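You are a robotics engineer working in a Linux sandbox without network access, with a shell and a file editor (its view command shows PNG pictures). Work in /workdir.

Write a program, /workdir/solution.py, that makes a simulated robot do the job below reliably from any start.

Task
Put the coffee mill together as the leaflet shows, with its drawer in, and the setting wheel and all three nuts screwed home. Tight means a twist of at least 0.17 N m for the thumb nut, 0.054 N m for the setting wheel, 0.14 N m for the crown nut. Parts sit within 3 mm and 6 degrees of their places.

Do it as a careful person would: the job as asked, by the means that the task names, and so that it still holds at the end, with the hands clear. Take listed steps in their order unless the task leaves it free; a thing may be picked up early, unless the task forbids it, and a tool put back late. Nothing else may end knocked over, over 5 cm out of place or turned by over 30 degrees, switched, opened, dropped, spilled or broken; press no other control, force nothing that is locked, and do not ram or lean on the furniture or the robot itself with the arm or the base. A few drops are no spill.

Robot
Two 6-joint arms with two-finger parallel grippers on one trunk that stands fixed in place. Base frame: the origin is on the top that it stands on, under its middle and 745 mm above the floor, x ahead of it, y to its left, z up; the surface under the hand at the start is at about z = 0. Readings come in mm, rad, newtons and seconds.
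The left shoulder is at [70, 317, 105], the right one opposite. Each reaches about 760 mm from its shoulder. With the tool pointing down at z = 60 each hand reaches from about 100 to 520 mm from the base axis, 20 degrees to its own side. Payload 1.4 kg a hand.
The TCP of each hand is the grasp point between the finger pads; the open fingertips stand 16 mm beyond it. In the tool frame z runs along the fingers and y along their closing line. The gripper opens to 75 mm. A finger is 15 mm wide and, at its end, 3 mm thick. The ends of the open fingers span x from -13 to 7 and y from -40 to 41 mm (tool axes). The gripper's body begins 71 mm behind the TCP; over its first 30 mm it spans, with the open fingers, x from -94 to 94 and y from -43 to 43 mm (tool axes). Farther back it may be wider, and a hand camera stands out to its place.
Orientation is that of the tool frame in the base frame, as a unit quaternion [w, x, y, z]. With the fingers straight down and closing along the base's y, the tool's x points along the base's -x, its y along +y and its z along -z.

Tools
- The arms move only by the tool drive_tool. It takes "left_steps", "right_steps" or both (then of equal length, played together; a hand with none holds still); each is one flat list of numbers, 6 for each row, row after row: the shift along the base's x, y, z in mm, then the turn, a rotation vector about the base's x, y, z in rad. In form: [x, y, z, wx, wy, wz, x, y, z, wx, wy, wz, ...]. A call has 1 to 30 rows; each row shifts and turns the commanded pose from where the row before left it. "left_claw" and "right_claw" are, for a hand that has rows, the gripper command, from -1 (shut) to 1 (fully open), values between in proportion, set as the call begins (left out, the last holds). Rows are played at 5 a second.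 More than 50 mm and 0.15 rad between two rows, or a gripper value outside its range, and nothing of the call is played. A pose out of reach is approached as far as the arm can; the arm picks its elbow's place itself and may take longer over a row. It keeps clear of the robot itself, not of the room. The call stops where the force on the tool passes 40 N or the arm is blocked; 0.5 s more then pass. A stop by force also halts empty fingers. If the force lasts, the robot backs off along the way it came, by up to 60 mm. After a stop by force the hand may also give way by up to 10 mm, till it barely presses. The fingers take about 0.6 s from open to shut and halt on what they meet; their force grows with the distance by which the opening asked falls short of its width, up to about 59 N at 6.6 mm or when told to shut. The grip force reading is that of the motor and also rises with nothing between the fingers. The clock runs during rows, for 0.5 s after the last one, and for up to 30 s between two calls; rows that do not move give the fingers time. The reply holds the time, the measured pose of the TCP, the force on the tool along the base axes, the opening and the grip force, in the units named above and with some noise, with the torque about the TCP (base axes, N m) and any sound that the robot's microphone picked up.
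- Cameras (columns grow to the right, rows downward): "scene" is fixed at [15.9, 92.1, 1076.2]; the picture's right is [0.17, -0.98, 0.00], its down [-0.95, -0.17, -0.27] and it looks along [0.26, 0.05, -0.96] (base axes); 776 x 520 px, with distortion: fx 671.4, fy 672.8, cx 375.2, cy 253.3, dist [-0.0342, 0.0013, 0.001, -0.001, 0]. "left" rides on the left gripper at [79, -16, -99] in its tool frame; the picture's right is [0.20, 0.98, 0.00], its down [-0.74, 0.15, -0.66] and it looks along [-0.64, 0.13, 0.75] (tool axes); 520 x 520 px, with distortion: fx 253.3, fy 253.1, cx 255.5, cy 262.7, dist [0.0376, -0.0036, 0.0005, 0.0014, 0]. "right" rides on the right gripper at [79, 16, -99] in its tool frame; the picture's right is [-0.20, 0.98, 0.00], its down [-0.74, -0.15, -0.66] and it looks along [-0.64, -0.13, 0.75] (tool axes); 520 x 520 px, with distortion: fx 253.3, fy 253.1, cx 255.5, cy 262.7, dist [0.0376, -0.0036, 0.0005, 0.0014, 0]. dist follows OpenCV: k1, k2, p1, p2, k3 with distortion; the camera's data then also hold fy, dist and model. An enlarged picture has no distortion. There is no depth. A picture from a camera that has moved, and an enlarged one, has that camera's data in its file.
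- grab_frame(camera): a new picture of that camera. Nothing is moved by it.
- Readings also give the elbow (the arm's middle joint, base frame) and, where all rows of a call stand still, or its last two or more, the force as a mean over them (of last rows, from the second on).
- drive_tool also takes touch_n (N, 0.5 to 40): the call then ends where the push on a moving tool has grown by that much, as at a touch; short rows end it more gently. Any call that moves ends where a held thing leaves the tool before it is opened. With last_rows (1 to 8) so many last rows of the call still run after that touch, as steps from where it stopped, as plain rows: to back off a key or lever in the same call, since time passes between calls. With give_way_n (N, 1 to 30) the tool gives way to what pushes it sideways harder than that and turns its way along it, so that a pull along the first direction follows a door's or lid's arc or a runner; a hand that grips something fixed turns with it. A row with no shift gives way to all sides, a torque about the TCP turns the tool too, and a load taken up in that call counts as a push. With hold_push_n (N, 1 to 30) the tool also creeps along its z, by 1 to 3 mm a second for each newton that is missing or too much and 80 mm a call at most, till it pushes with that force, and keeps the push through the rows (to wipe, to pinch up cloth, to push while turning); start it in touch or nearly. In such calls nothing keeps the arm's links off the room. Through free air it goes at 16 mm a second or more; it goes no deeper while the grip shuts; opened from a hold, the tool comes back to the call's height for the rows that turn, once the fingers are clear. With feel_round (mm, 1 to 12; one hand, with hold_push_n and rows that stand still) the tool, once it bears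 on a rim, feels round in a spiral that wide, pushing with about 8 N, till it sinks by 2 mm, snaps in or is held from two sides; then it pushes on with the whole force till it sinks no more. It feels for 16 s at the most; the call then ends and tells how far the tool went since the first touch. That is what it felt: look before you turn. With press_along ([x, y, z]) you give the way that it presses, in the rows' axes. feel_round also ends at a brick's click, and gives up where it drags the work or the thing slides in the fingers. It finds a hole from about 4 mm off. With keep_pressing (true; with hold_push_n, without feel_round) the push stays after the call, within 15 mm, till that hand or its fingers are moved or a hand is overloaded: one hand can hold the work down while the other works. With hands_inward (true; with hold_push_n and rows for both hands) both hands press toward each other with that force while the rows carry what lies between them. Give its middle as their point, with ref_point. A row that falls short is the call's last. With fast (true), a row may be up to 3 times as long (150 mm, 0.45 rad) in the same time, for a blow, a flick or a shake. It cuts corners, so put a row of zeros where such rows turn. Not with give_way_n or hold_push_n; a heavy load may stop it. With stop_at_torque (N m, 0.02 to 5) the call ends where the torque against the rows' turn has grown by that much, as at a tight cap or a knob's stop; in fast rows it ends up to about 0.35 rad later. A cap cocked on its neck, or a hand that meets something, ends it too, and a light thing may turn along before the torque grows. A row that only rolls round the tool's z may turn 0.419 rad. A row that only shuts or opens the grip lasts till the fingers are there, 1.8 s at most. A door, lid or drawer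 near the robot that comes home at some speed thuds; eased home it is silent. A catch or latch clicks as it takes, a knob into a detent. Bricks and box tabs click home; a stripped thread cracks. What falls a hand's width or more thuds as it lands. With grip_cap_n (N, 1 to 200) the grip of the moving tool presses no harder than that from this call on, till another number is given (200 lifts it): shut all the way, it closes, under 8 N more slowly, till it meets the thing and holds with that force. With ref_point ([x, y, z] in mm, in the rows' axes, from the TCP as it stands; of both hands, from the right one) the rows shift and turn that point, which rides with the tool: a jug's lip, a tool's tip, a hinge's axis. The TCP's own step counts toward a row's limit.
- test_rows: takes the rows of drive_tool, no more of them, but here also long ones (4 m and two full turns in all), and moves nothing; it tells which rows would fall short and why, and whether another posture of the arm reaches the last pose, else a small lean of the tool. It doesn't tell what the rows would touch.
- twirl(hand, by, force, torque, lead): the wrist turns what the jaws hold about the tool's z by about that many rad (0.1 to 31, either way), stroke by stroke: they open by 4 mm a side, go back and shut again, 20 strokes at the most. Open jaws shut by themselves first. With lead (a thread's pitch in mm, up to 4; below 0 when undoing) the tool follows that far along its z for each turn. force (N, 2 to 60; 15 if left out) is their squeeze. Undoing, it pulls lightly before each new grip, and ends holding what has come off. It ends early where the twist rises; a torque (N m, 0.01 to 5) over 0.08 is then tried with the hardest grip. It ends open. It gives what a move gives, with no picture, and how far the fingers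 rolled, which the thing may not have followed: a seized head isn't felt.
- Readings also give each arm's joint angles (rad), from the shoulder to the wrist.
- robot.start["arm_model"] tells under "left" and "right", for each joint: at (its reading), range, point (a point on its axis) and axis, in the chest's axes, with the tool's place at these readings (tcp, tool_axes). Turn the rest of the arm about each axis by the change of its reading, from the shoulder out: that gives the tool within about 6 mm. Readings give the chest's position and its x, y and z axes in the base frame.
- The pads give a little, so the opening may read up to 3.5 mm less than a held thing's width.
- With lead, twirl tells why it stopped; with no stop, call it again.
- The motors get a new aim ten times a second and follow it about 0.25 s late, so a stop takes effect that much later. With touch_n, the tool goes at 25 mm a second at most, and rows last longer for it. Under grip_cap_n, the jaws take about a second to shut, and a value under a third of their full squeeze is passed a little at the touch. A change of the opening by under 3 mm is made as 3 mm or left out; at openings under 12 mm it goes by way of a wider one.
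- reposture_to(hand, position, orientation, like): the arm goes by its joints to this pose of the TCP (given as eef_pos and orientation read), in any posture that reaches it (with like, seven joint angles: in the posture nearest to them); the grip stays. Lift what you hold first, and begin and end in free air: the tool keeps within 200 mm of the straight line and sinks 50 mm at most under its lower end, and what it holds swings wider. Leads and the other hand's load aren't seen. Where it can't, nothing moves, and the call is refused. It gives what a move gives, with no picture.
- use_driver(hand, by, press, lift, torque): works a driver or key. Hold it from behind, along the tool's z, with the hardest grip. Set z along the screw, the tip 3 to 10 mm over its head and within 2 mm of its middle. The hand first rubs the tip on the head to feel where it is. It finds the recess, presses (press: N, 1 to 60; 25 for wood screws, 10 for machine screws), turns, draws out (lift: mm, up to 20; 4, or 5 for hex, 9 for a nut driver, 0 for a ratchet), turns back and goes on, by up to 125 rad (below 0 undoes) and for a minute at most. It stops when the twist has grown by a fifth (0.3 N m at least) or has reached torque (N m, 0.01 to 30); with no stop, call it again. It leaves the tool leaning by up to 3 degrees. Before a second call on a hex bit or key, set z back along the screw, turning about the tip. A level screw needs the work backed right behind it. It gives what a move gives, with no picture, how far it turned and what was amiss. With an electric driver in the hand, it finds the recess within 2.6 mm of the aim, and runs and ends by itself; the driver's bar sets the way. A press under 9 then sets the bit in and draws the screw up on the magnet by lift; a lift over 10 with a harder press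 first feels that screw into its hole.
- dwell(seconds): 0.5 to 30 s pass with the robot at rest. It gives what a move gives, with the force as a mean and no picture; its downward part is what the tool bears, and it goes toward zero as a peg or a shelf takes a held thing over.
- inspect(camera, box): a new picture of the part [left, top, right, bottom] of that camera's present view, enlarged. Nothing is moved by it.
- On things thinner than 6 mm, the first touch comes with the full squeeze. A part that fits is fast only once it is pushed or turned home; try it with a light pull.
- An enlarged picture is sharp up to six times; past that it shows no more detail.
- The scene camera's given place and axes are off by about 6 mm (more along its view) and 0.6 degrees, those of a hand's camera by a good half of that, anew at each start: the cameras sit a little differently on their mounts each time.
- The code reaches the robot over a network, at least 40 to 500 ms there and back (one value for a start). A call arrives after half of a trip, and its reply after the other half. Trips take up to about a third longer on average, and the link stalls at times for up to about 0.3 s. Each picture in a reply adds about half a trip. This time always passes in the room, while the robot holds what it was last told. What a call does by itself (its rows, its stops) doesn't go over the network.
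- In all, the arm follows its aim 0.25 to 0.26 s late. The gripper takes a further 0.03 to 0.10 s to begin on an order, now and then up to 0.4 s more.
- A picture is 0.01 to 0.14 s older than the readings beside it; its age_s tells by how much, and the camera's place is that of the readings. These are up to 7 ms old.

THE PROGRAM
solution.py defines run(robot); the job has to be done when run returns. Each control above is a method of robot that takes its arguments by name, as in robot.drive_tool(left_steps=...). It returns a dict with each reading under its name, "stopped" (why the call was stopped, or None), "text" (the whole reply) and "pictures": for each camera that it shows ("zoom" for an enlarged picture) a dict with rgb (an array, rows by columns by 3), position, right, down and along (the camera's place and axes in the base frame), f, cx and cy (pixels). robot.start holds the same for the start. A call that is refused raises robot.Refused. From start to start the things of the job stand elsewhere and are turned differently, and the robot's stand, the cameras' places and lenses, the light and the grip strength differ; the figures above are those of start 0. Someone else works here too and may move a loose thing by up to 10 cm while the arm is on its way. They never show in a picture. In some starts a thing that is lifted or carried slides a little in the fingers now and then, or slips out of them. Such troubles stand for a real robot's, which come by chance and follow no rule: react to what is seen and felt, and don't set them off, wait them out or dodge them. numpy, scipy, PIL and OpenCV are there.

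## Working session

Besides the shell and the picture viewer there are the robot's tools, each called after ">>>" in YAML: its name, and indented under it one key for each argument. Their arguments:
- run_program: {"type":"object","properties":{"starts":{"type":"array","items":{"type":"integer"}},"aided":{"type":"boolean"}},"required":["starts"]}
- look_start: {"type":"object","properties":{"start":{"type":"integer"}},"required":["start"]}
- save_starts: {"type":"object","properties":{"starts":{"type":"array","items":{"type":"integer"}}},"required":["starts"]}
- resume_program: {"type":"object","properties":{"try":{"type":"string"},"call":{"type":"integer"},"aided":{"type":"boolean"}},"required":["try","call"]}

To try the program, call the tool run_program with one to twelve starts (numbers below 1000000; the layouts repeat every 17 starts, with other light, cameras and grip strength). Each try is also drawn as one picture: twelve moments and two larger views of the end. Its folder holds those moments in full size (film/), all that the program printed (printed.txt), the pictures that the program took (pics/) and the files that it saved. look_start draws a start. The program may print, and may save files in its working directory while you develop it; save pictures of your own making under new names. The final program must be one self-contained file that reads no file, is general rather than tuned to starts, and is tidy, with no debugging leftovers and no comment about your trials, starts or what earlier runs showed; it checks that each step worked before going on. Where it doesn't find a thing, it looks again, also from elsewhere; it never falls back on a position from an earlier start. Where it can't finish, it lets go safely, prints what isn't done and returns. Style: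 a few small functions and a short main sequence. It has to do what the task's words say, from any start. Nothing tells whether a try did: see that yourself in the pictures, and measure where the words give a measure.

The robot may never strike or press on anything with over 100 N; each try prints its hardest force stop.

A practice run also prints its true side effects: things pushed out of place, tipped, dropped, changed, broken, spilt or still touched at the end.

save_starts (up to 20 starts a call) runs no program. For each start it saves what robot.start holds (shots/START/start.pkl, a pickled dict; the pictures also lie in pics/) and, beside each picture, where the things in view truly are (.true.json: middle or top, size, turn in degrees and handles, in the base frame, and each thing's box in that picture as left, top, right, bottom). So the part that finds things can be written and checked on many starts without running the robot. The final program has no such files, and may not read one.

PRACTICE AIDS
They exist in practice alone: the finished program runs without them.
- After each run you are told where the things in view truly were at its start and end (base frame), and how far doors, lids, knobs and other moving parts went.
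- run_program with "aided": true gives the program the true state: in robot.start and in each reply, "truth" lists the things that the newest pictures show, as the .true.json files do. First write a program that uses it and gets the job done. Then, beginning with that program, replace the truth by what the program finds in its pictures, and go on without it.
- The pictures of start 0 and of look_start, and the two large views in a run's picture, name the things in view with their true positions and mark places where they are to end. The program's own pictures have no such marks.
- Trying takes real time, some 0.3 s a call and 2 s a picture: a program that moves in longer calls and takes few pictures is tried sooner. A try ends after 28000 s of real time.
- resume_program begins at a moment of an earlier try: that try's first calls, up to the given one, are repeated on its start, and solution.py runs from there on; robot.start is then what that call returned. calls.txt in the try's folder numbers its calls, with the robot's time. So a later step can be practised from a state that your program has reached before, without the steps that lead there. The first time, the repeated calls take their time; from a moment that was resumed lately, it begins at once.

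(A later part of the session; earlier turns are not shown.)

```bash
cd /workdir; ls; wc -l src/*.py dev/*.py; cat solution.py
```

```text
dev
k1.py
lay.py
mont.py
pics
runs
shots
solution.py
src
start0
tab.py
v
  159 src/a_geometry.py
   82 src/b_models.py
  185 src/c_vision.py
  221 src/d_arm.py
   64 src/e_calibration.py
   73 src/f_parts.py
  407 src/g_work.py
   30 dev/armerr.py
   73 dev/base.py
   29 dev/cal1.py
   36 dev/cal2.py
   41 dev/cal3.py
    9 dev/calls.py
   25 dev/core.py
   30 dev/errfit.py
   50 dev/finger.py
    5 dev/forces.py
   13 dev/fric.py
   77 dev/harness.py
   21 dev/lib.py
   47 dev/measure.py
   29 dev/param.py
   20 dev/spy.py
   24 dev/t.py
    7 dev/t2.py
 1757 total
import sys; sys.path.insert(0,'/workdir/dev')
from harness import *
def run(robot):
    w=restore(robot,'024_start9','burr_seat'); L,R=w.arms
    S['quiet']=('fit_mill','sight','check_hold','calibrate')
    for p in w.parts[2:8]:
        say('==',p.name)
        arm,place=w.fetch(p); say(arm.side,'miss',g6(w.miss),arm.opening(),round(heading_of(w.hold)),round(180-tilt_of(w.hold)))
        r=w.put_on(arm,p,place); say('put',r if r is None else g6(r),rel_truth(p.kind),show(w.box.pose))
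        save(w,p.name.replace(' ','_'))
    p=w.parts[8]; arm,place=w.fetch(p); save(w,'nutheld')
```

```bash
cd /workdir; cat src/a_geometry.py src/b_models.py
```

```text
"""Assembles the coffee mill in the order of its leaflet.

The arms' readings are a few degrees off, so everything is placed by sight: models of the parts are fitted to the
edges in the pictures, and the held part is steered until it lies over its place. Lengths are in mm.
"""
import cv2
import numpy as np
from scipy.linalg import block_diag
from scipy.spatial.transform import Rotation


# ---------------------------------------------------------------- poses

def turn(vector):
    """The pose that turns by a rotation vector (rad)."""
    pose = np.eye(4)
    pose[:3, :3] = cv2.Rodrigues(np.asarray(vector, float))[0]
    return pose


def at(x=0, y=0, z=0, yaw=0):
    """An upright pose; yaw in degrees."""
    pose = turn([0, 0, np.radians(yaw)])
    pose[:3, 3] = x, y, z
    return pose


def pitch(degrees):
    return turn([0, np.radians(degrees), 0])


def roll(degrees):
    return turn([np.radians(degrees), 0, 0])


def frame(axes, origin):
    pose = at(*origin)
    pose[:3, :3] = Rotation.from_matrix(np.transpose(axes)).as_matrix()
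    return pose


def pointing(x, y, z, heading=0, lean=0):
    """A tool pose with the fingers down, their tips leaning out along the heading."""
    return at(x, y, z, heading) @ pitch(180 - lean)


def inv(pose):
    return np.linalg.inv(pose)


def apply(pose, points):
    return np.asarray(points, float) @ pose[:3, :3].T + pose[:3, 3]


def nudge(pose, step):
    """Shifts a pose by step[:3] and turns it about its own origin by step[3:], both in the outer axes."""
    moved = turn(step[3:]) @ pose
    moved[:3, 3] = pose[:3, 3] + step[:3]
    return moved


def gap(start, end):
    """The step that nudges one pose onto another."""
    return np.r_[end[:3, 3] - start[:3, 3], Rotation.from_matrix(end[:3, :3] @ start[:3, :3].T).as_rotvec()]


def twist_at(axes, origin, point):
    """How a nudge along and about the axes at an origin shows as a nudge at another point."""
    return np.block([[axes, np.cross(axes.T, point - origin).T], [np.zeros((3, 3)), axes]])


def yaw_of(pose):
    return np.degrees(np.arctan2(pose[1, 0] - pose[0, 1], pose[0, 0] + pose[1, 1]))


def upright(pose):
    return at(*pose[:3, 3], yaw_of(pose))


def heading_of(tool):
    return yaw_of(tool @ pitch(180))


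def tilt_of(pose):
    return np.degrees(np.arccos(np.clip(pose[2, 2], -1, 1)))


def wrap(angle, period=360):
    return (angle + period / 2) % period - period / 2


def norm(vector):
    return np.linalg.norm(vector, axis=-1)


# ---------------------------------------------------------------- meshes

class Mesh:
    """Quads and the edges between them; each edge is (vertex, vertex, quad, quad)."""

    def __init__(self, points, quads, edges):
        self.points, self.quads, self.edges = points, quads, edges
        corners = points[quads]
        normals = np.cross(corners[:, 2] - corners[:, 0], corners[:, 3] - corners[:, 1])
        self.normals = normals / (norm(normals)[:, None] + 1e-12)
        self.sharp = (self.normals[edges[:, 2]] * self.normals[edges[:, 3]]).sum(1) < 0.8

    def __add__(self, other):
        shift = [len(self.points)] * 2 + [len(self.quads)] * 2
        return Mesh(np.vstack([self.points, other.points]), np.vstack([self.quads, other.quads + shift[0]]),
                    np.vstack([self.edges, other.edges + shift]))

    def moved(self, pose):
        return Mesh(apply(pose, self.points), self.quads, self.edges)


def loft(rings):
    """The skin over a sequence of counterclockwise rings of points."""
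    rings = np.asarray(rings, float)
    index = np.arange(rings.shape[0] * rings.shape[1]).reshape(rings.shape[:2])
    after, before = np.roll(index, -1, 1), np.roll(index, 1, 1)
    quads = np.stack([index[:-1], after[:-1], after[1:], index[1:]], -1)
    around = np.stack([index[1:-1], after[1:-1], index[:-2], index[1:-1]], -1)
    along = np.stack([index[:-1], index[1:], before[:-1], index[:-1]], -1)
    return Mesh(rings.reshape(-1, 3), quads.reshape(-1, 4), np.vstack([around.reshape(-1, 4), along.reshape(-1, 4)]))


def lathe(*profile, x=0, y=0, sides=32):
    """A solid of revolution from (radius, z) pairs that run upward on its outside."""
    angle = np.arange(sides) * 2 * np.pi / sides
    return loft([np.c_[x + r * np.cos(angle), y + r * np.sin(angle), np.full(sides, z)] for r, z in profile])


def outline(x0, x1, y0, y1, z, corner):
    """A rectangle with rounded corners as a ring of points."""
    centres = [(x1 - corner, y1 - corner), (x0 + corner, y1 - corner), (x0 + corner, y0 + corner),
               (x1 - corner, y0 + corner)]
    arc = np.radians([0, 22.5, 45, 67.5, 90] if corner else [45])
    return np.array([(x + corner * np.cos(a + k * np.pi / 2), y + corner * np.sin(a + k * np.pi / 2), z)
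                     for k, (x, y) in enumerate(centres) for a in arc])


def solid(*rings):
    """A loft that is closed at both ends."""
    first, last = (np.zeros_like(ring, float) + np.mean(ring, 0) for ring in (rings[0], rings[-1]))
    return loft([first, *rings, last])


def block(x0, x1, y0, y1, z0, z1, corner=0, bevel=0):
    """A block with rounded upright edges and a bevel round its top."""
    rings = [outline(x0, x1, y0, y1, z, corner) for z in (z0, z1 - bevel)]
    if bevel:
        rings.append(outline(x0 + bevel, x1 - bevel, y0 + bevel, y1 - bevel, z1, corner))
    return solid(*rings)


def hole(radius, z, x=0, y=0, sides=24):
    """The mouth of a hole in an upward face."""
    return lathe((radius + 0.05, z + 0.02), (radius, z + 0.02), (radius, z), x=x, y=y, sides=sides)


# ---------------------------------------------------------------- the parts, each with its origin on its axis, at its foot

def tube(inner, outer, height, sides=32):
    return lathe((inner, 0), (outer, 0), (outer, height), (inner, height), (inner, 0), (outer, 0), sides=sides)


def stud(x):
    return lathe((3, 61), (3, 62), (2.95, 136.5), (2, 137.5), (0, 137.5), x=x, sides=16)


MESHES = {
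    "box": block(-72, 72, -85, 68, 0, 10, bevel=3) + block(-65.8, 65.8, -63.8, 63.8, 52, 62, 4)
    + block(-60.8, -41.5, -60, 60, 10, 52) + block(41.5, 60.8, -60, 60, 10, 52) + block(-41.5, 41.5, 50, 59, 10, 52)
    + hole(19, 62, sides=32) + stud(-50) + stud(50),
    "drawer": block(-45.8, 45.8, -5.8, 0, 0.3, 40.5) + block(-39.8, -36, 0, 98, 0, 35) + block(36, 39.8, 0, 98, 0, 35)
    + block(-37, 37, 97.5, 101.5, 0, 34.5) + block(-36, 36, 0, 97.5, 0, 3)
    + lathe((4, -1), (4, 0), (4, 6.5), (7.5, 7.5), (9, 16.5), (6, 20.4), (0, 20.4), sides=20).moved(
        at(0, -5.8, 21.5) @ roll(90)),
    "seat": block(-60.8, 60.8, -30.8, 30.8, 0, 5, 5.5) + lathe((30.5, 4), (30.5, 5), (30.5, 9), (28.3, 9), (26.3, 7), (26.3, 5), (0, 5))
    + hole(3.75, 5, -50) + hole(3.75, 5, 50) + hole(4.5, 5) + hole(4.5, 5, 0, -12.5) + hole(4.5, 5, 0, 12.5),
    "ring": lathe((16.5, 0), (26, 0), (26, 19), (25, 20), (20.5, 20), (16.5, 0), (26, 0)),
    "spindle": lathe((0, 0), (14.6, 0), (7.7, 19), (5, 19), (5, 56.2), (4.8, 56.2), (4.8, 71.3), (5, 71.3), (5, 73.4),
                     (0, 73.4), sides=24)
    + block(-3.5, 3.5, -3.5, 3.5, 73.4, 82.7, bevel=1) + lathe((2.8, 82), (2.8, 91.8), (2, 93), (0, 93), sides=16),
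    "hopper": lathe((26.6, 0), (30.2, 0), (30.2, 9), (41.5, 32), (38.2, 32), (26.6, 9), (21, 9), (21, 6), (26.6, 6),
                    (26.6, 0), (30.2, 0), sides=40),
    "pillar": tube(3.5, 7, 50.7, 24),
    "bridge": block(-60.8, 60.8, -9.8, 9.8, 0, 6, 4.4) + hole(3.7, 6, -50) + hole(3.7, 6, 50) + hole(5.6, 6),
    "nut": lathe((3.3, 0), (8, 0), (8, 3), (12.5, 3), (12.5, 12), (3.3, 12), (3.3, 0), (8, 0)),
    "washer": tube(5.5, 11, 4),
    "wheel": tube(5.4, 17, 10),
    "crank": block(-9.9, 9.9, -9.9, 9.9, 0, 8.8, 3.8) + block(9, 85, -5.5, 5.5, 0, 4.9) + block(-30, -9, -5.5, 5.5, 0, 4.9)
    + hole(5.6, 8.8, sides=4).moved(at(yaw=45)) + lathe((0, 0), (12, 0), (12, 11), (9, 14), (0, 14), x=-35.7)
    + lathe((7, 4), (7, 4.9), (12, 20), (12.1, 29.8), (7, 36), (0, 36), x=76.2, sides=24),
    "crown": lathe((0, 0), (7.5, 0), (7.5, 3), (11, 3), (11, 12), (9.3, 12), (8.5, 14), (6.8, 15.6), (4, 16.7), (0, 17)),
    "board": block(-120, 120, -135, 135, 0, 8, bevel=1.5),
}

# Sections of a finger: z in the tool frame, its span along x, and its faces' distances from the opening.
FINGER = [(-55, -64.2, 9.3, 3.4, 22.8), (-40, -54.7, 9.2, 2.5, 16.9), (-22, -37.2, 9.1, 1.05, 9.4),
          (-8, -24.8, 8.2, 0.2, 5.2), (4, -13.7, 7.9, -0.45, 3.6), (14.5, -4.1, 7.3, -0.4, 1.7), (16, -2.4, 4.7, 0.1, 1.7)]
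PALM = block(-90, 11, -60, 60, -78, -55) + lathe((0, -170), (30, -170), (30, -78), (0, -78), x=-44, sides=12)
TRUNK = lathe((0, 0), (50, 0), (50, 60), (30, 60), (30, 900), (0, 900), sides=12)


def fingers(opening):
    first, second = (solid(*[outline(back, front, *sorted(side * (opening / 2 + np.array(faces))), z, 0)
                             for z, back, front, *faces in FINGER]) for side in (1, -1))
    return first + second


def hand_points(opening):
    """Points on the side of the hand that faces the work: its fingers, its body and its camera."""
    body = [(x, y, -71) for x in range(-94, 40, 22) for y in (-44, -22, 0, 22, 44)]
    camera = [(x, y, z) for x, z in ((55, -80), (75, -75), (95, -88), (110, -110)) for y in (-35, -12, 12, 35)]
    return np.vstack([fingers(opening).points, body, camera])


class Relief:
    """How high things stand on the table, each widened by a margin."""

    CELL, CELLS = 3, 640

    def __init__(self, meshes, margin):
        quads = np.vstack([mesh.points[mesh.quads] for mesh in meshes])
        heights = np.zeros((self.CELLS, self.CELLS), np.float32)
        for quad in quads[np.argsort(quads[..., 2].max(1))]:
            cv2.fillConvexPoly(heights, self.cells(quad), quad[:, 2].max())
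        size = 2 * round(margin / self.CELL) + 1
        self.heights = cv2.dilate(heights, cv2.getStructuringElement(cv2.MORPH_ELLIPSE, (size, size)))

    def cells(self, points):
        return np.clip(np.rint(points[:, :2] / self.CELL + self.CELLS / 2), 0, self.CELLS - 1).astype(np.int32)

    def under(self, points):
        return self.heights[tuple(self.cells(points).T[::-1])]

    def depth(self, points):
        """How deep the deepest of the points lies in the things."""
        return (self.under(points) - points[:, 2]).max()
```

```bash
cd /workdir; cat src/c_vision.py src/d_arm.py
```

```text
# ---------------------------------------------------------------- fitting models to pictures

class View:
    """An undistorted picture, with the pose of its camera."""

    def __init__(self, picture, pose):
        self.rgb, self.pose = picture["rgb"], pose
        self.f, self.centre = picture["f"], np.array([picture["cx"], picture["cy"]])
        self.size = np.array(self.rgb.shape[1::-1])
        self.smooth = cv2.GaussianBlur(np.log(self.rgb.astype(np.float32) + 30), (0, 0), 0.9)
        self.maps = {}

    def pixels(self, points):
        local = apply(inv(self.pose), points)
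        return self.f * local[..., :2] / np.maximum(local[..., 2:], 1e-3) + self.centre

    def holds(self, pixels, margin=3):
        return ((pixels > margin) & (pixels < self.size - 1 - margin)).all(-1)

    def on_plane(self, pixels, z):
        rays = np.insert((pixels - self.centre) / self.f, 2, 1, axis=-1) @ self.pose[:3, :3].T
        return self.pose[:3, 3] + rays * (z - self.pose[2, 3]) / rays[..., 2:]

    def hidden(self, points, meshes):
        """Which of the points lie behind a face of the meshes."""
        eye = self.pose[:3, 3]
        rays = (points - eye) * (1 - 0.7 / norm(points - eye))[:, None]
        hidden = np.zeros(len(points), bool)
        pixels = self.pixels(points)
        for mesh in meshes:
            corners = self.pixels(mesh.points)
            near = np.flatnonzero(~hidden & (pixels >= corners.min(0)).all(1) & (pixels <= corners.max(0)).all(1))
            if not len(near):
                continue
            depth = ((mesh.points[mesh.quads[:, 0]] - eye) * mesh.normals).sum(1)
            quads = mesh.points[mesh.quads[depth < 0]] - eye
            sides = np.cross(quads, np.roll(quads, -1, 1))
            behind = rays[near] @ mesh.normals[depth < 0].T < depth[depth < 0]
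            for k in range(4):
                behind &= rays[near] @ sides[:, k].T <= 1e-6
            hidden[near] = behind.any(1)
        return hidden

    def contour(self, mesh, others=(), spacing=5):
        """Points along the visible edges of a mesh, and the edges' directions."""
        eye = self.pose[:3, 3]
        front = ((mesh.points[mesh.quads[:, 0]] - eye) * mesh.normals).sum(1) < 0
        left, right = front[mesh.edges[:, 2]], front[mesh.edges[:, 3]]
        edges = mesh.edges[(left != right) | (mesh.sharp & left)]
        start, run = mesh.points[edges[:, 0]], mesh.points[edges[:, 1]] - mesh.points[edges[:, 0]]
        middle = start + run / 2 - eye
        lengths = self.f * norm(np.cross(run, middle)) / norm(middle) ** 2 / spacing
        ends = np.cumsum(lengths)
        marks = np.arange(0.5, min(ends[-1], 9000))
        edge = np.searchsorted(ends, marks)
        points = start[edge] + run[edge] * (1 - (ends[edge] - marks) / lengths[edge])[:, None]
        keep = self.holds(self.pixels(points))
        keep[keep] = ~self.hidden(points[keep], [mesh, *others])
        return points[keep], (run[edge] / norm(run[edge])[:, None])[keep]

    def normals(self, points, directions):
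        along = self.pixels(points + 0.05 * directions) - self.pixels(points)
        return along[..., ::-1] * [-1, 1] / (norm(along)[..., None] + 1e-12)

    def edges_across(self, pixels, normals, reach):
        """Offsets and strengths (0 to 1) of the clearest edges along each normal."""
        steps = np.arange(-reach - 2, reach + 3)
        lines = pixels[:, None] + steps[:, None] * normals[:, None]
        profile = sum(cv2.remap(self.smooth, (lines + side * normals[:, None, ::-1] * [1, -1]).astype(np.float32),
                                None, cv2.INTER_LINEAR, borderMode=cv2.BORDER_REPLICATE) for side in (-2, 0, 2)) / 3
        slope = norm(profile[:, 2:] - profile[:, :-2])
        before, here, after = slope[:, :-2], slope[:, 1:-1], slope[:, 2:]
        offsets = steps[2:-2] + 0.5 * (after - before) / np.maximum(2 * here - before - after, 1e-6)
        peaks = np.where((here >= before) & (here > after), here, 0)
        best = np.argsort(-peaks, 1)[:, :4]
        peaks = np.take_along_axis(peaks, best, 1)
        strength = peaks ** 2 / (peaks ** 2 + 0.06 ** 2) * np.sqrt(peaks / (peaks[:, :1] + 1e-9))
        return np.clip(np.take_along_axis(offsets, best, 1), -reach - 1, reach + 1), strength

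    def edge_maps(self, blur):
        """For eight directions, how near each pixel is to an edge of that direction, less what clutter would give."""
        if blur not in self.maps:
            image = cv2.GaussianBlur(self.smooth, (0, 0), 0.8)
            dx, dy = (cv2.Sobel(image, cv2.CV_32F, *order) for order in ((1, 0), (0, 1)))
            channel = np.argmax(dx * dx + dy * dy, 2)[..., None]
            dx, dy = (np.take_along_axis(d, channel, 2)[..., 0] for d in (dx, dy))
            edges = cv2.Canny((dx * 1000).astype(np.int16), (dy * 1000).astype(np.int16), 70, 150, L2gradient=True) > 0
            angle = np.degrees(np.arctan2(dy, dx))
            maps = []
            for k in range(8):
                off = ~(edges & (abs(wrap(angle - 22.5 * k, 180)) < 22))
                near = np.exp(-0.5 * (np.minimum(cv2.distanceTransform(off.astype(np.uint8), cv2.DIST_L2, 3), 99)
                                      / blur) ** 2)
                maps.append(near - 0.7 * cv2.blur(near, (int(10 * blur), int(10 * blur))))
            self.maps[blur] = np.array(maps)
        return self.maps[blur]

    def match(self, points, directions, shifts, blur):
        """How well a contour lies on the picture's edges when shifted by each of the shifts."""
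        normals = self.normals(points, directions)
        bins = np.round(np.degrees(np.arctan2(normals[:, 1], normals[:, 0])) / 22.5).astype(int) % 8
        to_local = self.pose[:3, :3].astype(np.float32)
        local = ((points - self.pose[:3, 3]) @ to_local)[None] + (shifts @ to_local)[:, None]
        pixels = np.rint(self.f * local[..., :2] / np.maximum(local[..., 2:], 1) + self.centre).astype(int)
        u, v = np.moveaxis(np.clip(pixels, 0, self.size - 1), -1, 0)
        return (self.edge_maps(blur)[bins, v, u] * self.holds(pixels)).sum(1)


def edge_terms(view, mesh, others, reach):
    """Contour points, how their pixel offsets depend on their shifts, and the edges near them."""
    points, directions = view.contour(mesh, others)
    if not len(points):
        return points, points, np.zeros((0, 4)), np.zeros((0, 4))
    pixels, normals = view.pixels(points), view.normals(points, directions)
    depth = apply(inv(view.pose), points)[:, 2:]
    pull = np.c_[normals * view.f, -(normals * (pixels - view.centre)).sum(1)] / depth @ view.pose[:3, :3].T
    return points, pull, *view.edges_across(pixels, normals, reach)


def settle_edges(slopes, offsets, strengths, stiffness, rest, widths):
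    """The step that brings the contour points onto edges, held by a spring toward the step `rest`."""
    step = np.zeros(slopes.shape[1])
    for width in widths:
        misses = offsets - (slopes @ step)[:, None]
        weights = strengths * np.exp(-0.5 * (misses / width) ** 2)
        weights /= (weights.sum(1, keepdims=True) + 0.15) * 8 * width ** 2
        firmness = slopes.T @ (slopes * weights.sum(1)[:, None]) + stiffness
        step = np.linalg.solve(firmness, slopes.T @ (weights * offsets).sum(1) + stiffness @ rest)
    support = (strengths * (abs(offsets - (slopes @ step)[:, None]) < 1.6)).max(1)
    return step, support, firmness


class Guess:
    """A mesh at a pose that may be off by `slack` along and about the axes (mm, degrees).

    A fit refines the pose and sets `support`, the share of the visible contour that lies on edges, `seen`, the number
    of contour points, and `firmness`, the inverse of the pose's covariance.
    """

    def __init__(self, mesh, pose, slack, axes=np.eye(3)):
        self.mesh, self.pose, self.first = mesh, pose, pose
        turned = np.kron(np.eye(2), axes)
        self.stiffness = turned @ np.diag(1 / np.r_[slack[:3], np.radians(slack[3:])] ** 2) @ turned.T
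        self.support, self.seen, self.firmness = 0.0, 0, self.stiffness


def fit(views, guesses, others=(), reaches=(12, 5, 3)):
    """Fits meshes to the edges in pictures, and returns the first. Further views move a little to agree with the first."""
    eyes = [Guess(None, view.pose, [1e-3] * 6 if view is views[0] else [2, 2, 2, 0.3, 0.3, 0.3]) for view in views]
    unknowns = guesses + eyes
    for reach in reaches:
        placed, terms = [guess.mesh.moved(guess.pose) for guess in guesses], []
        for eye, view in enumerate(views, len(guesses)):
            for index, mesh in enumerate(placed):
                points, pull, *edges = edge_terms(view, mesh, [*others, *placed[:index], *placed[index + 1:]], reach)
                slopes = np.zeros((len(points), len(unknowns), 6))
                for column, sign in ((index, 1), (eye, -1)):
                    slopes[:, column] = sign * np.c_[pull, np.cross(points - unknowns[column].pose[:3, 3], pull)]
                terms.append((np.full(len(points), index), slopes.reshape(len(points), 6 * len(unknowns)), *edges))
        owners, *terms = map(np.concatenate, zip(*terms))
        step, support, firmness = settle_edges(
            *terms, block_diag(*[guess.stiffness for guess in unknowns]),
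            np.concatenate([gap(guess.pose, guess.first) for guess in unknowns]),
            np.geomspace(reach / 2, max(reach / 6, 0.8), 8))
        for index, guess in enumerate(unknowns):
            own = slice(6 * index, 6 * index + 6)
            guess.pose, guess.firmness, guess.seen = nudge(guess.pose, step[own]), firmness[own, own], sum(owners == index)
            guess.support = support[owners == index].sum() / max(guess.seen, 15)
        for view, eye in zip(views, eyes):
            view.pose = eye.pose
    return guesses[0]


def slide(view, mesh, pose, reach, others=(), axes=None):
    """Shifts a mesh by up to `reach`, across the view or along two axes, to where its contour fits best."""
    pixel = norm(pose[:3, 3] - view.pose[:3, 3]) / view.f
    stride = max(2, reach / pixel / 40)
    steps = np.arange(-reach, reach, stride * pixel)
    shifts = np.stack(np.meshgrid(steps, steps), -1).reshape(-1, 2) @ (view.pose if axes is None else axes)[:3, :2].T
    points, directions = view.contour(mesh.moved(pose), others, spacing=9)
    if len(points) < 8:
        return pose
    return at(*shifts[view.match(points, directions, shifts, 3 if stride < 4 else 5).argmax()]) @ pose


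# ---------------------------------------------------------------- the robot

JOINTS = [0, 1, 3, 4, 5, 6]
DOWN = (0, 0, -1)
FULL_OPENING = 75
# A joint rests short of its aim by its friction. Backing each joint off by this much and coming back always leaves
# it short on the same side, so that small corrections are followed.
BACK_OFF = np.radians([1.0, 1.5, 1.5, 1.6, 1.5, 1.5])


class Trouble(Exception):
    """A step didn't work."""


class Link:
    """The robot with its latest readings."""

    def __init__(self, robot):
        self.robot, self.readings = robot, robot.start

    def drive(self, **arguments):
        self.readings = self.robot.drive_tool(**arguments)
        return self.readings["stopped"]


class Arm:
    """An arm's kinematics and moves. Poses and joints are the true ones, as far as `offsets` and `base` tell."""

    def __init__(self, link, side):
        self.link, self.side = link, side
        model, chest = link.readings["arm_model"][side], np.array(link.readings["chest position"])
        self.rest, self.limits, points, axes = (np.array(model[key])[JOINTS] for key in ("at", "range", "point", "axis"))
        self.foot = points[0, :2] + chest[:2]
        lift = chest - [*self.foot, 0]
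        self.points, self.axes = points + lift, axes / norm(axes)[:, None]
        self.tool = frame(model["tool_axes"], model["tcp"] + lift)
        self.offsets, self.base = np.zeros(6), at(*self.foot)

    def reading(self, name):
        return np.array(self.link.readings[f"{self.side}_{name}"])

    def forward(self, joints, base=None):
        """The tool's pose and how it moves with each joint."""
        pose, axes, points = self.base if base is None else base, [], []
        for axis, point, angle in zip(self.axes, self.points, joints - self.rest):
            axes.append(pose[:3, :3] @ axis)
            points.append(apply(pose, point))
            step = turn(axis * angle)
            step[:3, 3] = point - step[:3, :3] @ point
            pose = pose @ step
        pose = pose @ self.tool
        return pose, np.vstack([np.cross(axes, pose[:3, 3] - points).T, np.transpose(axes)])

    def solve(self, pose, joints=None, margin=0.03):
        """The joints that give a pose and keep a margin from their limits, or None."""
        if joints is None:
            bearing = self.bearing(pose)
            swing, spin = self.axes[0, 2] * np.radians([bearing, wrap(bearing - heading_of(pose))])
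            joints = np.array([swing, 0.3, 1.5, 1.2, 1.57, spin])
        weights = np.array([1, 1, 1, 200, 200, 200])
        for _ in range(30):
            reached, slopes = self.forward(joints)
            miss, slopes = gap(reached, pose) * weights, slopes * weights[:, None]
            if abs(miss).max() < 0.02:
                room = np.minimum(joints - self.offsets - self.limits[:, 0], self.limits[:, 1] - joints + self.offsets)
                return joints if room.min() > margin and joints[2] > 0.25 else None
            step = np.linalg.solve(slopes.T @ slopes + 20 * np.eye(6), slopes.T @ miss)
            joints = joints + step * min(1, 0.5 / abs(step).max())
        return None

    def bearing(self, pose):
        return np.degrees(np.arctan2(*(pose[:2, 3] - self.foot)[::-1]))

    def distance(self, pose):
        return norm(pose[:2, 3] - self.foot)

    def spin(self, pose):
        return abs(wrap(heading_of(pose) - self.bearing(pose)))

    def reaches(self, *poses):
        return all(self.spin(pose) < 95 and 140 < self.distance(pose) < 620 and self.solve(pose, margin=0.06) is not None
                   for pose in poses)

    def joints(self):
        pose = at(*self.reading("eef_pos"))
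        pose[:3, :3] = Rotation.from_quat(np.roll(self.reading("orientation"), -1)).as_matrix()
        rough = self.reading("joint angles")[JOINTS]
        reached, slopes = self.forward(rough, at(*self.foot))
        slopes, miss = np.vstack([slopes[:3] / 0.1, np.eye(6) / 0.001]), np.r_[gap(reached, pose)[:3] / 0.1, np.zeros(6)]
        return rough + np.linalg.lstsq(slopes, miss, rcond=None)[0] + self.offsets

    def pose(self):
        return self.forward(self.joints())[0]

    def as_read(self, joints):
        return self.forward(joints - self.offsets, at(*self.foot))[0]

    def opening(self):
        return float(self.reading("grip_width"))

    def follow(self, waypoints, stride=45, fast=False, opening=None, **options):
        """Goes through joint waypoints. Returns why it was stopped, or None."""
        joints = self.joints()
        poses, most = [self.as_read(joints)], 0.42 if fast else 0.14
        for waypoint in waypoints:
            for count in range(1, 200):
                leg = [self.as_read(between) for between in np.linspace(joints, waypoint, count + 1)]
                rows = np.array([gap(*pair) for pair in zip(leg, leg[1:])])
                if norm(rows[:, :3]).max() <= stride and norm(rows[:, 3:]).max() <= most:
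                    break
            poses, joints = poses + leg[1:], waypoint
        rows = np.array([gap(*pair) for pair in zip(poses, poses[1:])])
        if opening is not None:
            options[f"{self.side}_claw"] = float(np.clip(2 * opening / FULL_OPENING - 1, -1, 1))
        if fast:
            options["fast"] = True
        for first in range(0, len(rows), 30):
            if stopped := self.link.drive(**{f"{self.side}_steps": rows[first:first + 30].ravel().tolist()}, **options):
                return stopped
            if norm(self.reading("eef_pos") - poses[min(first + 30, len(rows))][:3, 3]) > 35:
                return "it fell short"
        return None

    def path(self, *poses):
        """The joint waypoints of poses that follow on one another."""
        waypoints = [self.joints()]
        for pose in poses:
            waypoints.append(self.solve(pose, waypoints[-1], margin=-0.02))
            if waypoints[-1] is None:
                raise Trouble(f"the {self.side} hand doesn't reach")
        return waypoints[1:]

    def backed_off(self, joints, way=DOWN):
        """Waypoints that come onto the joints as they would when the tool goes a way."""
        rates = np.linalg.solve(self.forward(joints)[1], np.r_[way, 0, 0, 0])
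        back = np.clip(joints + np.where(rates > 3e-4, -1, 1) * BACK_OFF, *(self.limits.T + self.offsets))
        return [back, back, joints]

    def aim(self, pose, way=DOWN, **options):
        """A small, exact move."""
        return self.follow(self.backed_off(self.path(pose)[0], way), **options)

    def glide(self, pose, **options):
        """Goes straight to a pose."""
        start = self.pose()
        step = gap(start, pose)
        count = int(max(norm(step[:3]) / 20, norm(step[3:]) / 0.14)) + 1
        return self.follow(self.path(*[nudge(start, step * (k + 1) / count) for k in range(count)]), **options)

    def shift(self, x=0, y=0, z=0, **options):
        return self.glide(at(x, y, z) @ self.pose(), **options)

    def raised(self, joints, lift):
        """The joints for the tool lifted by so much; it leans and draws in where it has to."""
        pose = self.forward(joints)[0]
        outward = at(yaw=self.bearing(pose))[:3, :3]
        for lean in range(0, 45, 3):
            inward = min(lean / 30, 1) * (np.clip(self.distance(pose), 150, 440) - self.distance(pose))
            lifted = nudge(pose, np.r_[outward @ [inward, 0, lift], outward @ [0, np.radians(-lean), 0]])
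            if (found := self.solve(lifted, joints, margin=0.05)) is not None:
                return found
        return joints

    def travel(self, pose, relief, load=np.zeros((0, 3)), way=DOWN, **options):
        """Goes to a pose, as low as the things in the way allow; load holds the points of a held part."""
        start, end = self.joints(), self.solve(pose, margin=0.0)
        if end is None:
            raise Trouble(f"the {self.side} hand doesn't reach")
        steps = np.linspace(start, end, int(abs((end - start) * [14, 10, 10, 6, 6, 5]).max()) + 2)
        outline, poses = np.vstack([hand_points(self.opening()), load]), [self.forward(joints)[0] for joints in steps]
        heights = np.array([pose[2, 3] + max(relief.depth(apply(pose, outline)) + 25, 0) for pose in poses])
        for order in (heights, heights[::-1]):
            order[1:] = np.maximum(order[1:], order[:-1])
        waypoints = [self.raised(joints, height - pose[2, 3]) for joints, pose, height in zip(steps, poses, heights)]
        if stopped := self.follow(waypoints + self.backed_off(end, way), **options):
            raise Trouble(f"the {self.side} hand was stopped: {stopped}")

    def grip(self, opening, **options):
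        self.follow([self.joints()], opening=opening, **options)
        return self.opening()

    def meshes(self):
        pose = self.pose()
        return [fingers(self.opening()).moved(pose), PALM.moved(pose)]


class Camera:
    """A camera on an arm, or a fixed one. `mount` corrects its given pose."""

    def __init__(self, link, name, arm=None):
        self.link, self.name, self.arm = link, name, arm
        self.picture = link.readings["pictures"][name]
        self.given = inv(self.carrier()) @ self.pose_of(self.picture)
        self.mount = np.eye(4)

    @staticmethod
    def pose_of(picture):
        return frame([picture[axis] for axis in ("right", "down", "along")], picture["position"])

    def carrier(self):
        return self.arm.pose() if self.arm else np.eye(4)

    def pose(self):
        return self.carrier() @ self.given @ self.mount

    def look(self, points=None, margin=10):
        """An enlarged picture of the points and so many mm round them, or of the whole view."""
        size = np.array(self.picture["rgb"].shape[1::-1])
        middle, half = size / 2, size / 2
        if points is not None:
            local = apply(inv(self.pose()), points)
            local[:, 2] = np.maximum(local[:, 2], 20)
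            pixels = self.picture["f"] * local[:, :2] / local[:, 2:] + [self.picture["cx"], self.picture["cy"]]
            low, high = np.clip([pixels.min(0), pixels.max(0)], 0, size)
            needed = (high - low) / 2 + margin * self.picture["f"] / local[:, 2].mean()
            half = half * np.clip((needed / half).max(), 1 / 6, 1)
            middle = np.clip((low + high) / 2, half, size - half)
        picture = self.link.robot.inspect(camera=self.name, box=[*map(float, middle - half), *map(float, middle + half)])
        return View(picture["pictures"]["zoom"], self.pose())
```

```bash
cd /workdir; cat src/e_calibration.py src/f_parts.py
```

```text
# ---------------------------------------------------------------- calibration

# How far off the given figures may be: an arm's joints, its base and its camera; the fixed camera; a landmark.
ARM_DOUBT = [0.03, 0.02, 0.02, 0.04, 0.04, 0.05] + [8, 8, 5, 0.015, 0.02, 1e-4] + [3, 3, 5, 0.006, 0.006, 0.006]
SCENE_DOUBT = [1e-4] * 12 + [6, 6, 10, 0.012, 0.012, 0.012]
LANDMARK_DOUBT = [30, 30, 0.2]


class Calibration:
    """Finds the errors of the arms and cameras from sightings of things that stand on the table."""

    def __init__(self, cameras, landmarks):
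        self.cameras, self.landmarks = cameras, landmarks
        self.doubt = np.concatenate([ARM_DOUBT if camera.arm else SCENE_DOUBT for camera in cameras]
                                    + [LANDMARK_DOUBT] * len(landmarks))
        self.sightings = []

    def add(self, camera, view, landmark, found):
        """Takes in a fit; without a landmark it is one of the camera's own fingers."""
        joints = camera.arm.joints() - camera.arm.offsets if camera.arm else None
        self.sightings.append((camera, joints, inv(view.pose) @ found.pose, landmark, found.firmness))
        for _ in range(3):
            self.improve()

    def terms(self, camera, joints, relative, landmark, firmness):
        """A sighting's miss and how it depends on the unknowns, both weighted."""
        carrier = camera.arm.forward(joints + camera.arm.offsets)[0] if camera.arm else np.eye(4)
        eye = carrier @ camera.given @ camera.mount
        seen = eye @ relative
        point, first = seen[:3, 3], 18 * self.cameras.index(camera)
        slopes = np.zeros((6, len(self.doubt)))
        slopes[:, first + 12:first + 18] = twist_at(eye[:3, :3], eye[:3, 3], point)
        spread = np.linalg.inv(firmness) + np.diag(np.repeat([0.15, 0.001], 3) ** 2)
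        if landmark:
            slopes[[0, 1, 5], 18 * len(self.cameras) + 3 * self.landmarks.index(landmark) + np.arange(3)] = -1
        if landmark and camera.arm:
            swing = twist_at(np.eye(3), carrier[:3, 3], point) @ camera.arm.forward(joints + camera.arm.offsets)[1]
            slopes[:, first:first + 12] = np.c_[swing, twist_at(np.eye(3), camera.arm.base[:3, 3], point)]
            spread += swing @ swing.T * np.radians(0.1) ** 2
        weights = np.linalg.inv(np.linalg.cholesky(spread))
        return weights @ gap(seen, landmark.pose if landmark else carrier), weights @ slopes

    def improve(self):
        misses, slopes = map(np.array, zip(*(self.terms(*sighting) for sighting in self.sightings)))
        state = np.zeros(len(self.doubt))
        for row, camera in zip(state[:18 * len(self.cameras)].reshape(-1, 18), self.cameras):
            row[12:] = gap(np.eye(4), camera.mount)
            if camera.arm:
                row[:12] = np.r_[camera.arm.offsets, gap(at(*camera.arm.foot), camera.arm.base)]
        trust = np.ones(len(misses))
        for _ in range(6):
            trusted = (slopes * trust[:, None, None]).reshape(-1, len(state))
            step = np.linalg.solve(trusted.T @ slopes.reshape(-1, len(state)) + np.diag(self.doubt ** -2),
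                                   trusted.T @ misses.ravel() - state / self.doubt ** 2)
            self.misses = norm(misses - slopes @ step)
            trust = 1 / (1 + (self.misses / 4) ** 2)
        for row, camera in zip(step[:18 * len(self.cameras)].reshape(-1, 18), self.cameras):
            camera.mount = camera.mount @ nudge(np.eye(4), row[12:])
            if camera.arm:
                camera.arm.offsets, camera.arm.base = camera.arm.offsets + row[:6], nudge(camera.arm.base, row[6:12])
        for (x, y, yaw), landmark in zip(step[18 * len(self.cameras):].reshape(-1, 3), self.landmarks):
            landmark.pose = nudge(landmark.pose, np.array([x, y, 0, 0, 0, yaw]))


# ---------------------------------------------------------------- the job

class Grip:
    """How a kind of part is taken.

    point: where the fingertips take it; width: their opening there, below 0 where they are spread inside it;
    headings: those the tool may have in the part's frame; symmetry: the turn after which the part looks the same;
    leans: those of the tool, the best first; drop: how far over its place it is let go.
    """

    def __init__(self, point, width, headings=range(0, 360, 15), symmetry=15, leans=(15, 20, 25), drop=1.0, twist=0):
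        self.point, self.width, self.headings, self.symmetry = point, width, headings, symmetry
        self.leans, self.drop, self.twist = leans, drop, twist

    def hold(self, heading, lean):
        """The tool's pose in the frame of the part."""
        x, y, z = self.point
        return pointing(x, y, z + 0.06 * lean, heading, lean) @ at(-1, 0, -12)


GRIPS = {"box": Grip((0, 0, 57), -30, (90, 270), 360, (0, 10, 20)),
         "drawer": Grip((0, -22, 19), 18, (90,), 360, (25,)),
         "seat": Grip((0, 0, 4.5), 62, (0, 180), 180, (10, 20), 6),
         "ring": Grip((0, 0, 11), 52, leans=(12, 18), drop=-0.3, twist=4.5),
         "spindle": Grip((0, 0, 46), 10),
         "hopper": Grip((0, 0, 6), -36, drop=2, twist=4.5),
         "pillar": Grip((0, 0, 40), 14, drop=12),
         "bridge": Grip((0, 0, 3), 20, (0, 180), 180),
         "nut": Grip((0, 0, 6.5), 25, leans=(0, 10, 20)),
         "washer": Grip((0, 0, 4), 22, drop=6),
         "wheel": Grip((0, 0, 5.5), 34, leans=(0, 10, 20)),
         "crank": Grip((0, 0, 5), 20, (0, 180), 360),
         "crown": Grip((0, 0, 7), 22, leans=(8, 20))}


class Part:
    """A thing on the table, at `pose`, or on the mill, at `place` in the box's frame.

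    home: where it belongs there; entries: the heights at which it may catch on its way; mate: what it goes onto;
    lead: the pitch of its thread.
    """

    def __init__(self, name, kind, home=None, entries=(), mate=None, lead=0):
        self.name, self.kind, self.mesh, self.grip = name, kind, MESHES[kind], GRIPS.get(kind)
        self.home, self.entries, self.mate, self.lead = home, entries, mate, lead
        self.pose = self.place = None

    def settle(self, seen):
        """Takes note of where the part sits on the mill."""
        self.place = seen if self.kind == "spindle" or self.lead else at(*seen[:2, 3], self.home[2, 3], yaw_of(seen))

    def over(self, place):
        """Where the part is lined up before it goes to a place."""
        return at(0, -112, 3) @ place if self.kind == "drawer" else at(z=self.entries[0] + 3.5 - place[2, 3]) @ place


def parts_in_order():
    seat = Part("burr seat", "seat", at(z=62), [137.5])
    ring = Part("burr ring", "ring", at(z=67), [71, 69], seat)
    spindle = Part("spindle", "spindle", at(z=69), [77], seat)
    return [Part("drawer", "drawer", at(0, -60, 10)), seat, ring, spindle,
            Part("hopper", "hopper", at(z=81), [87], ring),
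            Part("first pillar", "pillar", at(-50, 0, 67), [137.5]),
            Part("second pillar", "pillar", at(50, 0, 67), [137.5]),
            Part("bridge", "bridge", at(z=117.7), [162, 151.5, 142.4, 137.5], spindle),
            Part("first thumb nut", "nut", at(-50, 0, 123.7), [137.5], lead=1),
            Part("second thumb nut", "nut", at(50, 0, 123.7), [137.5], lead=1),
            Part("thrust washer", "washer", at(z=123.7), [162, 151.5, 142.4], spindle),
            Part("setting wheel", "wheel", at(z=127.7), [162, 151.5, 142.4], spindle, 1.5),
            Part("crank", "crank", at(z=142.4), [162, 151.5], spindle),
            Part("crown nut", "crown", at(z=151.4), [162], spindle, 1)]
```

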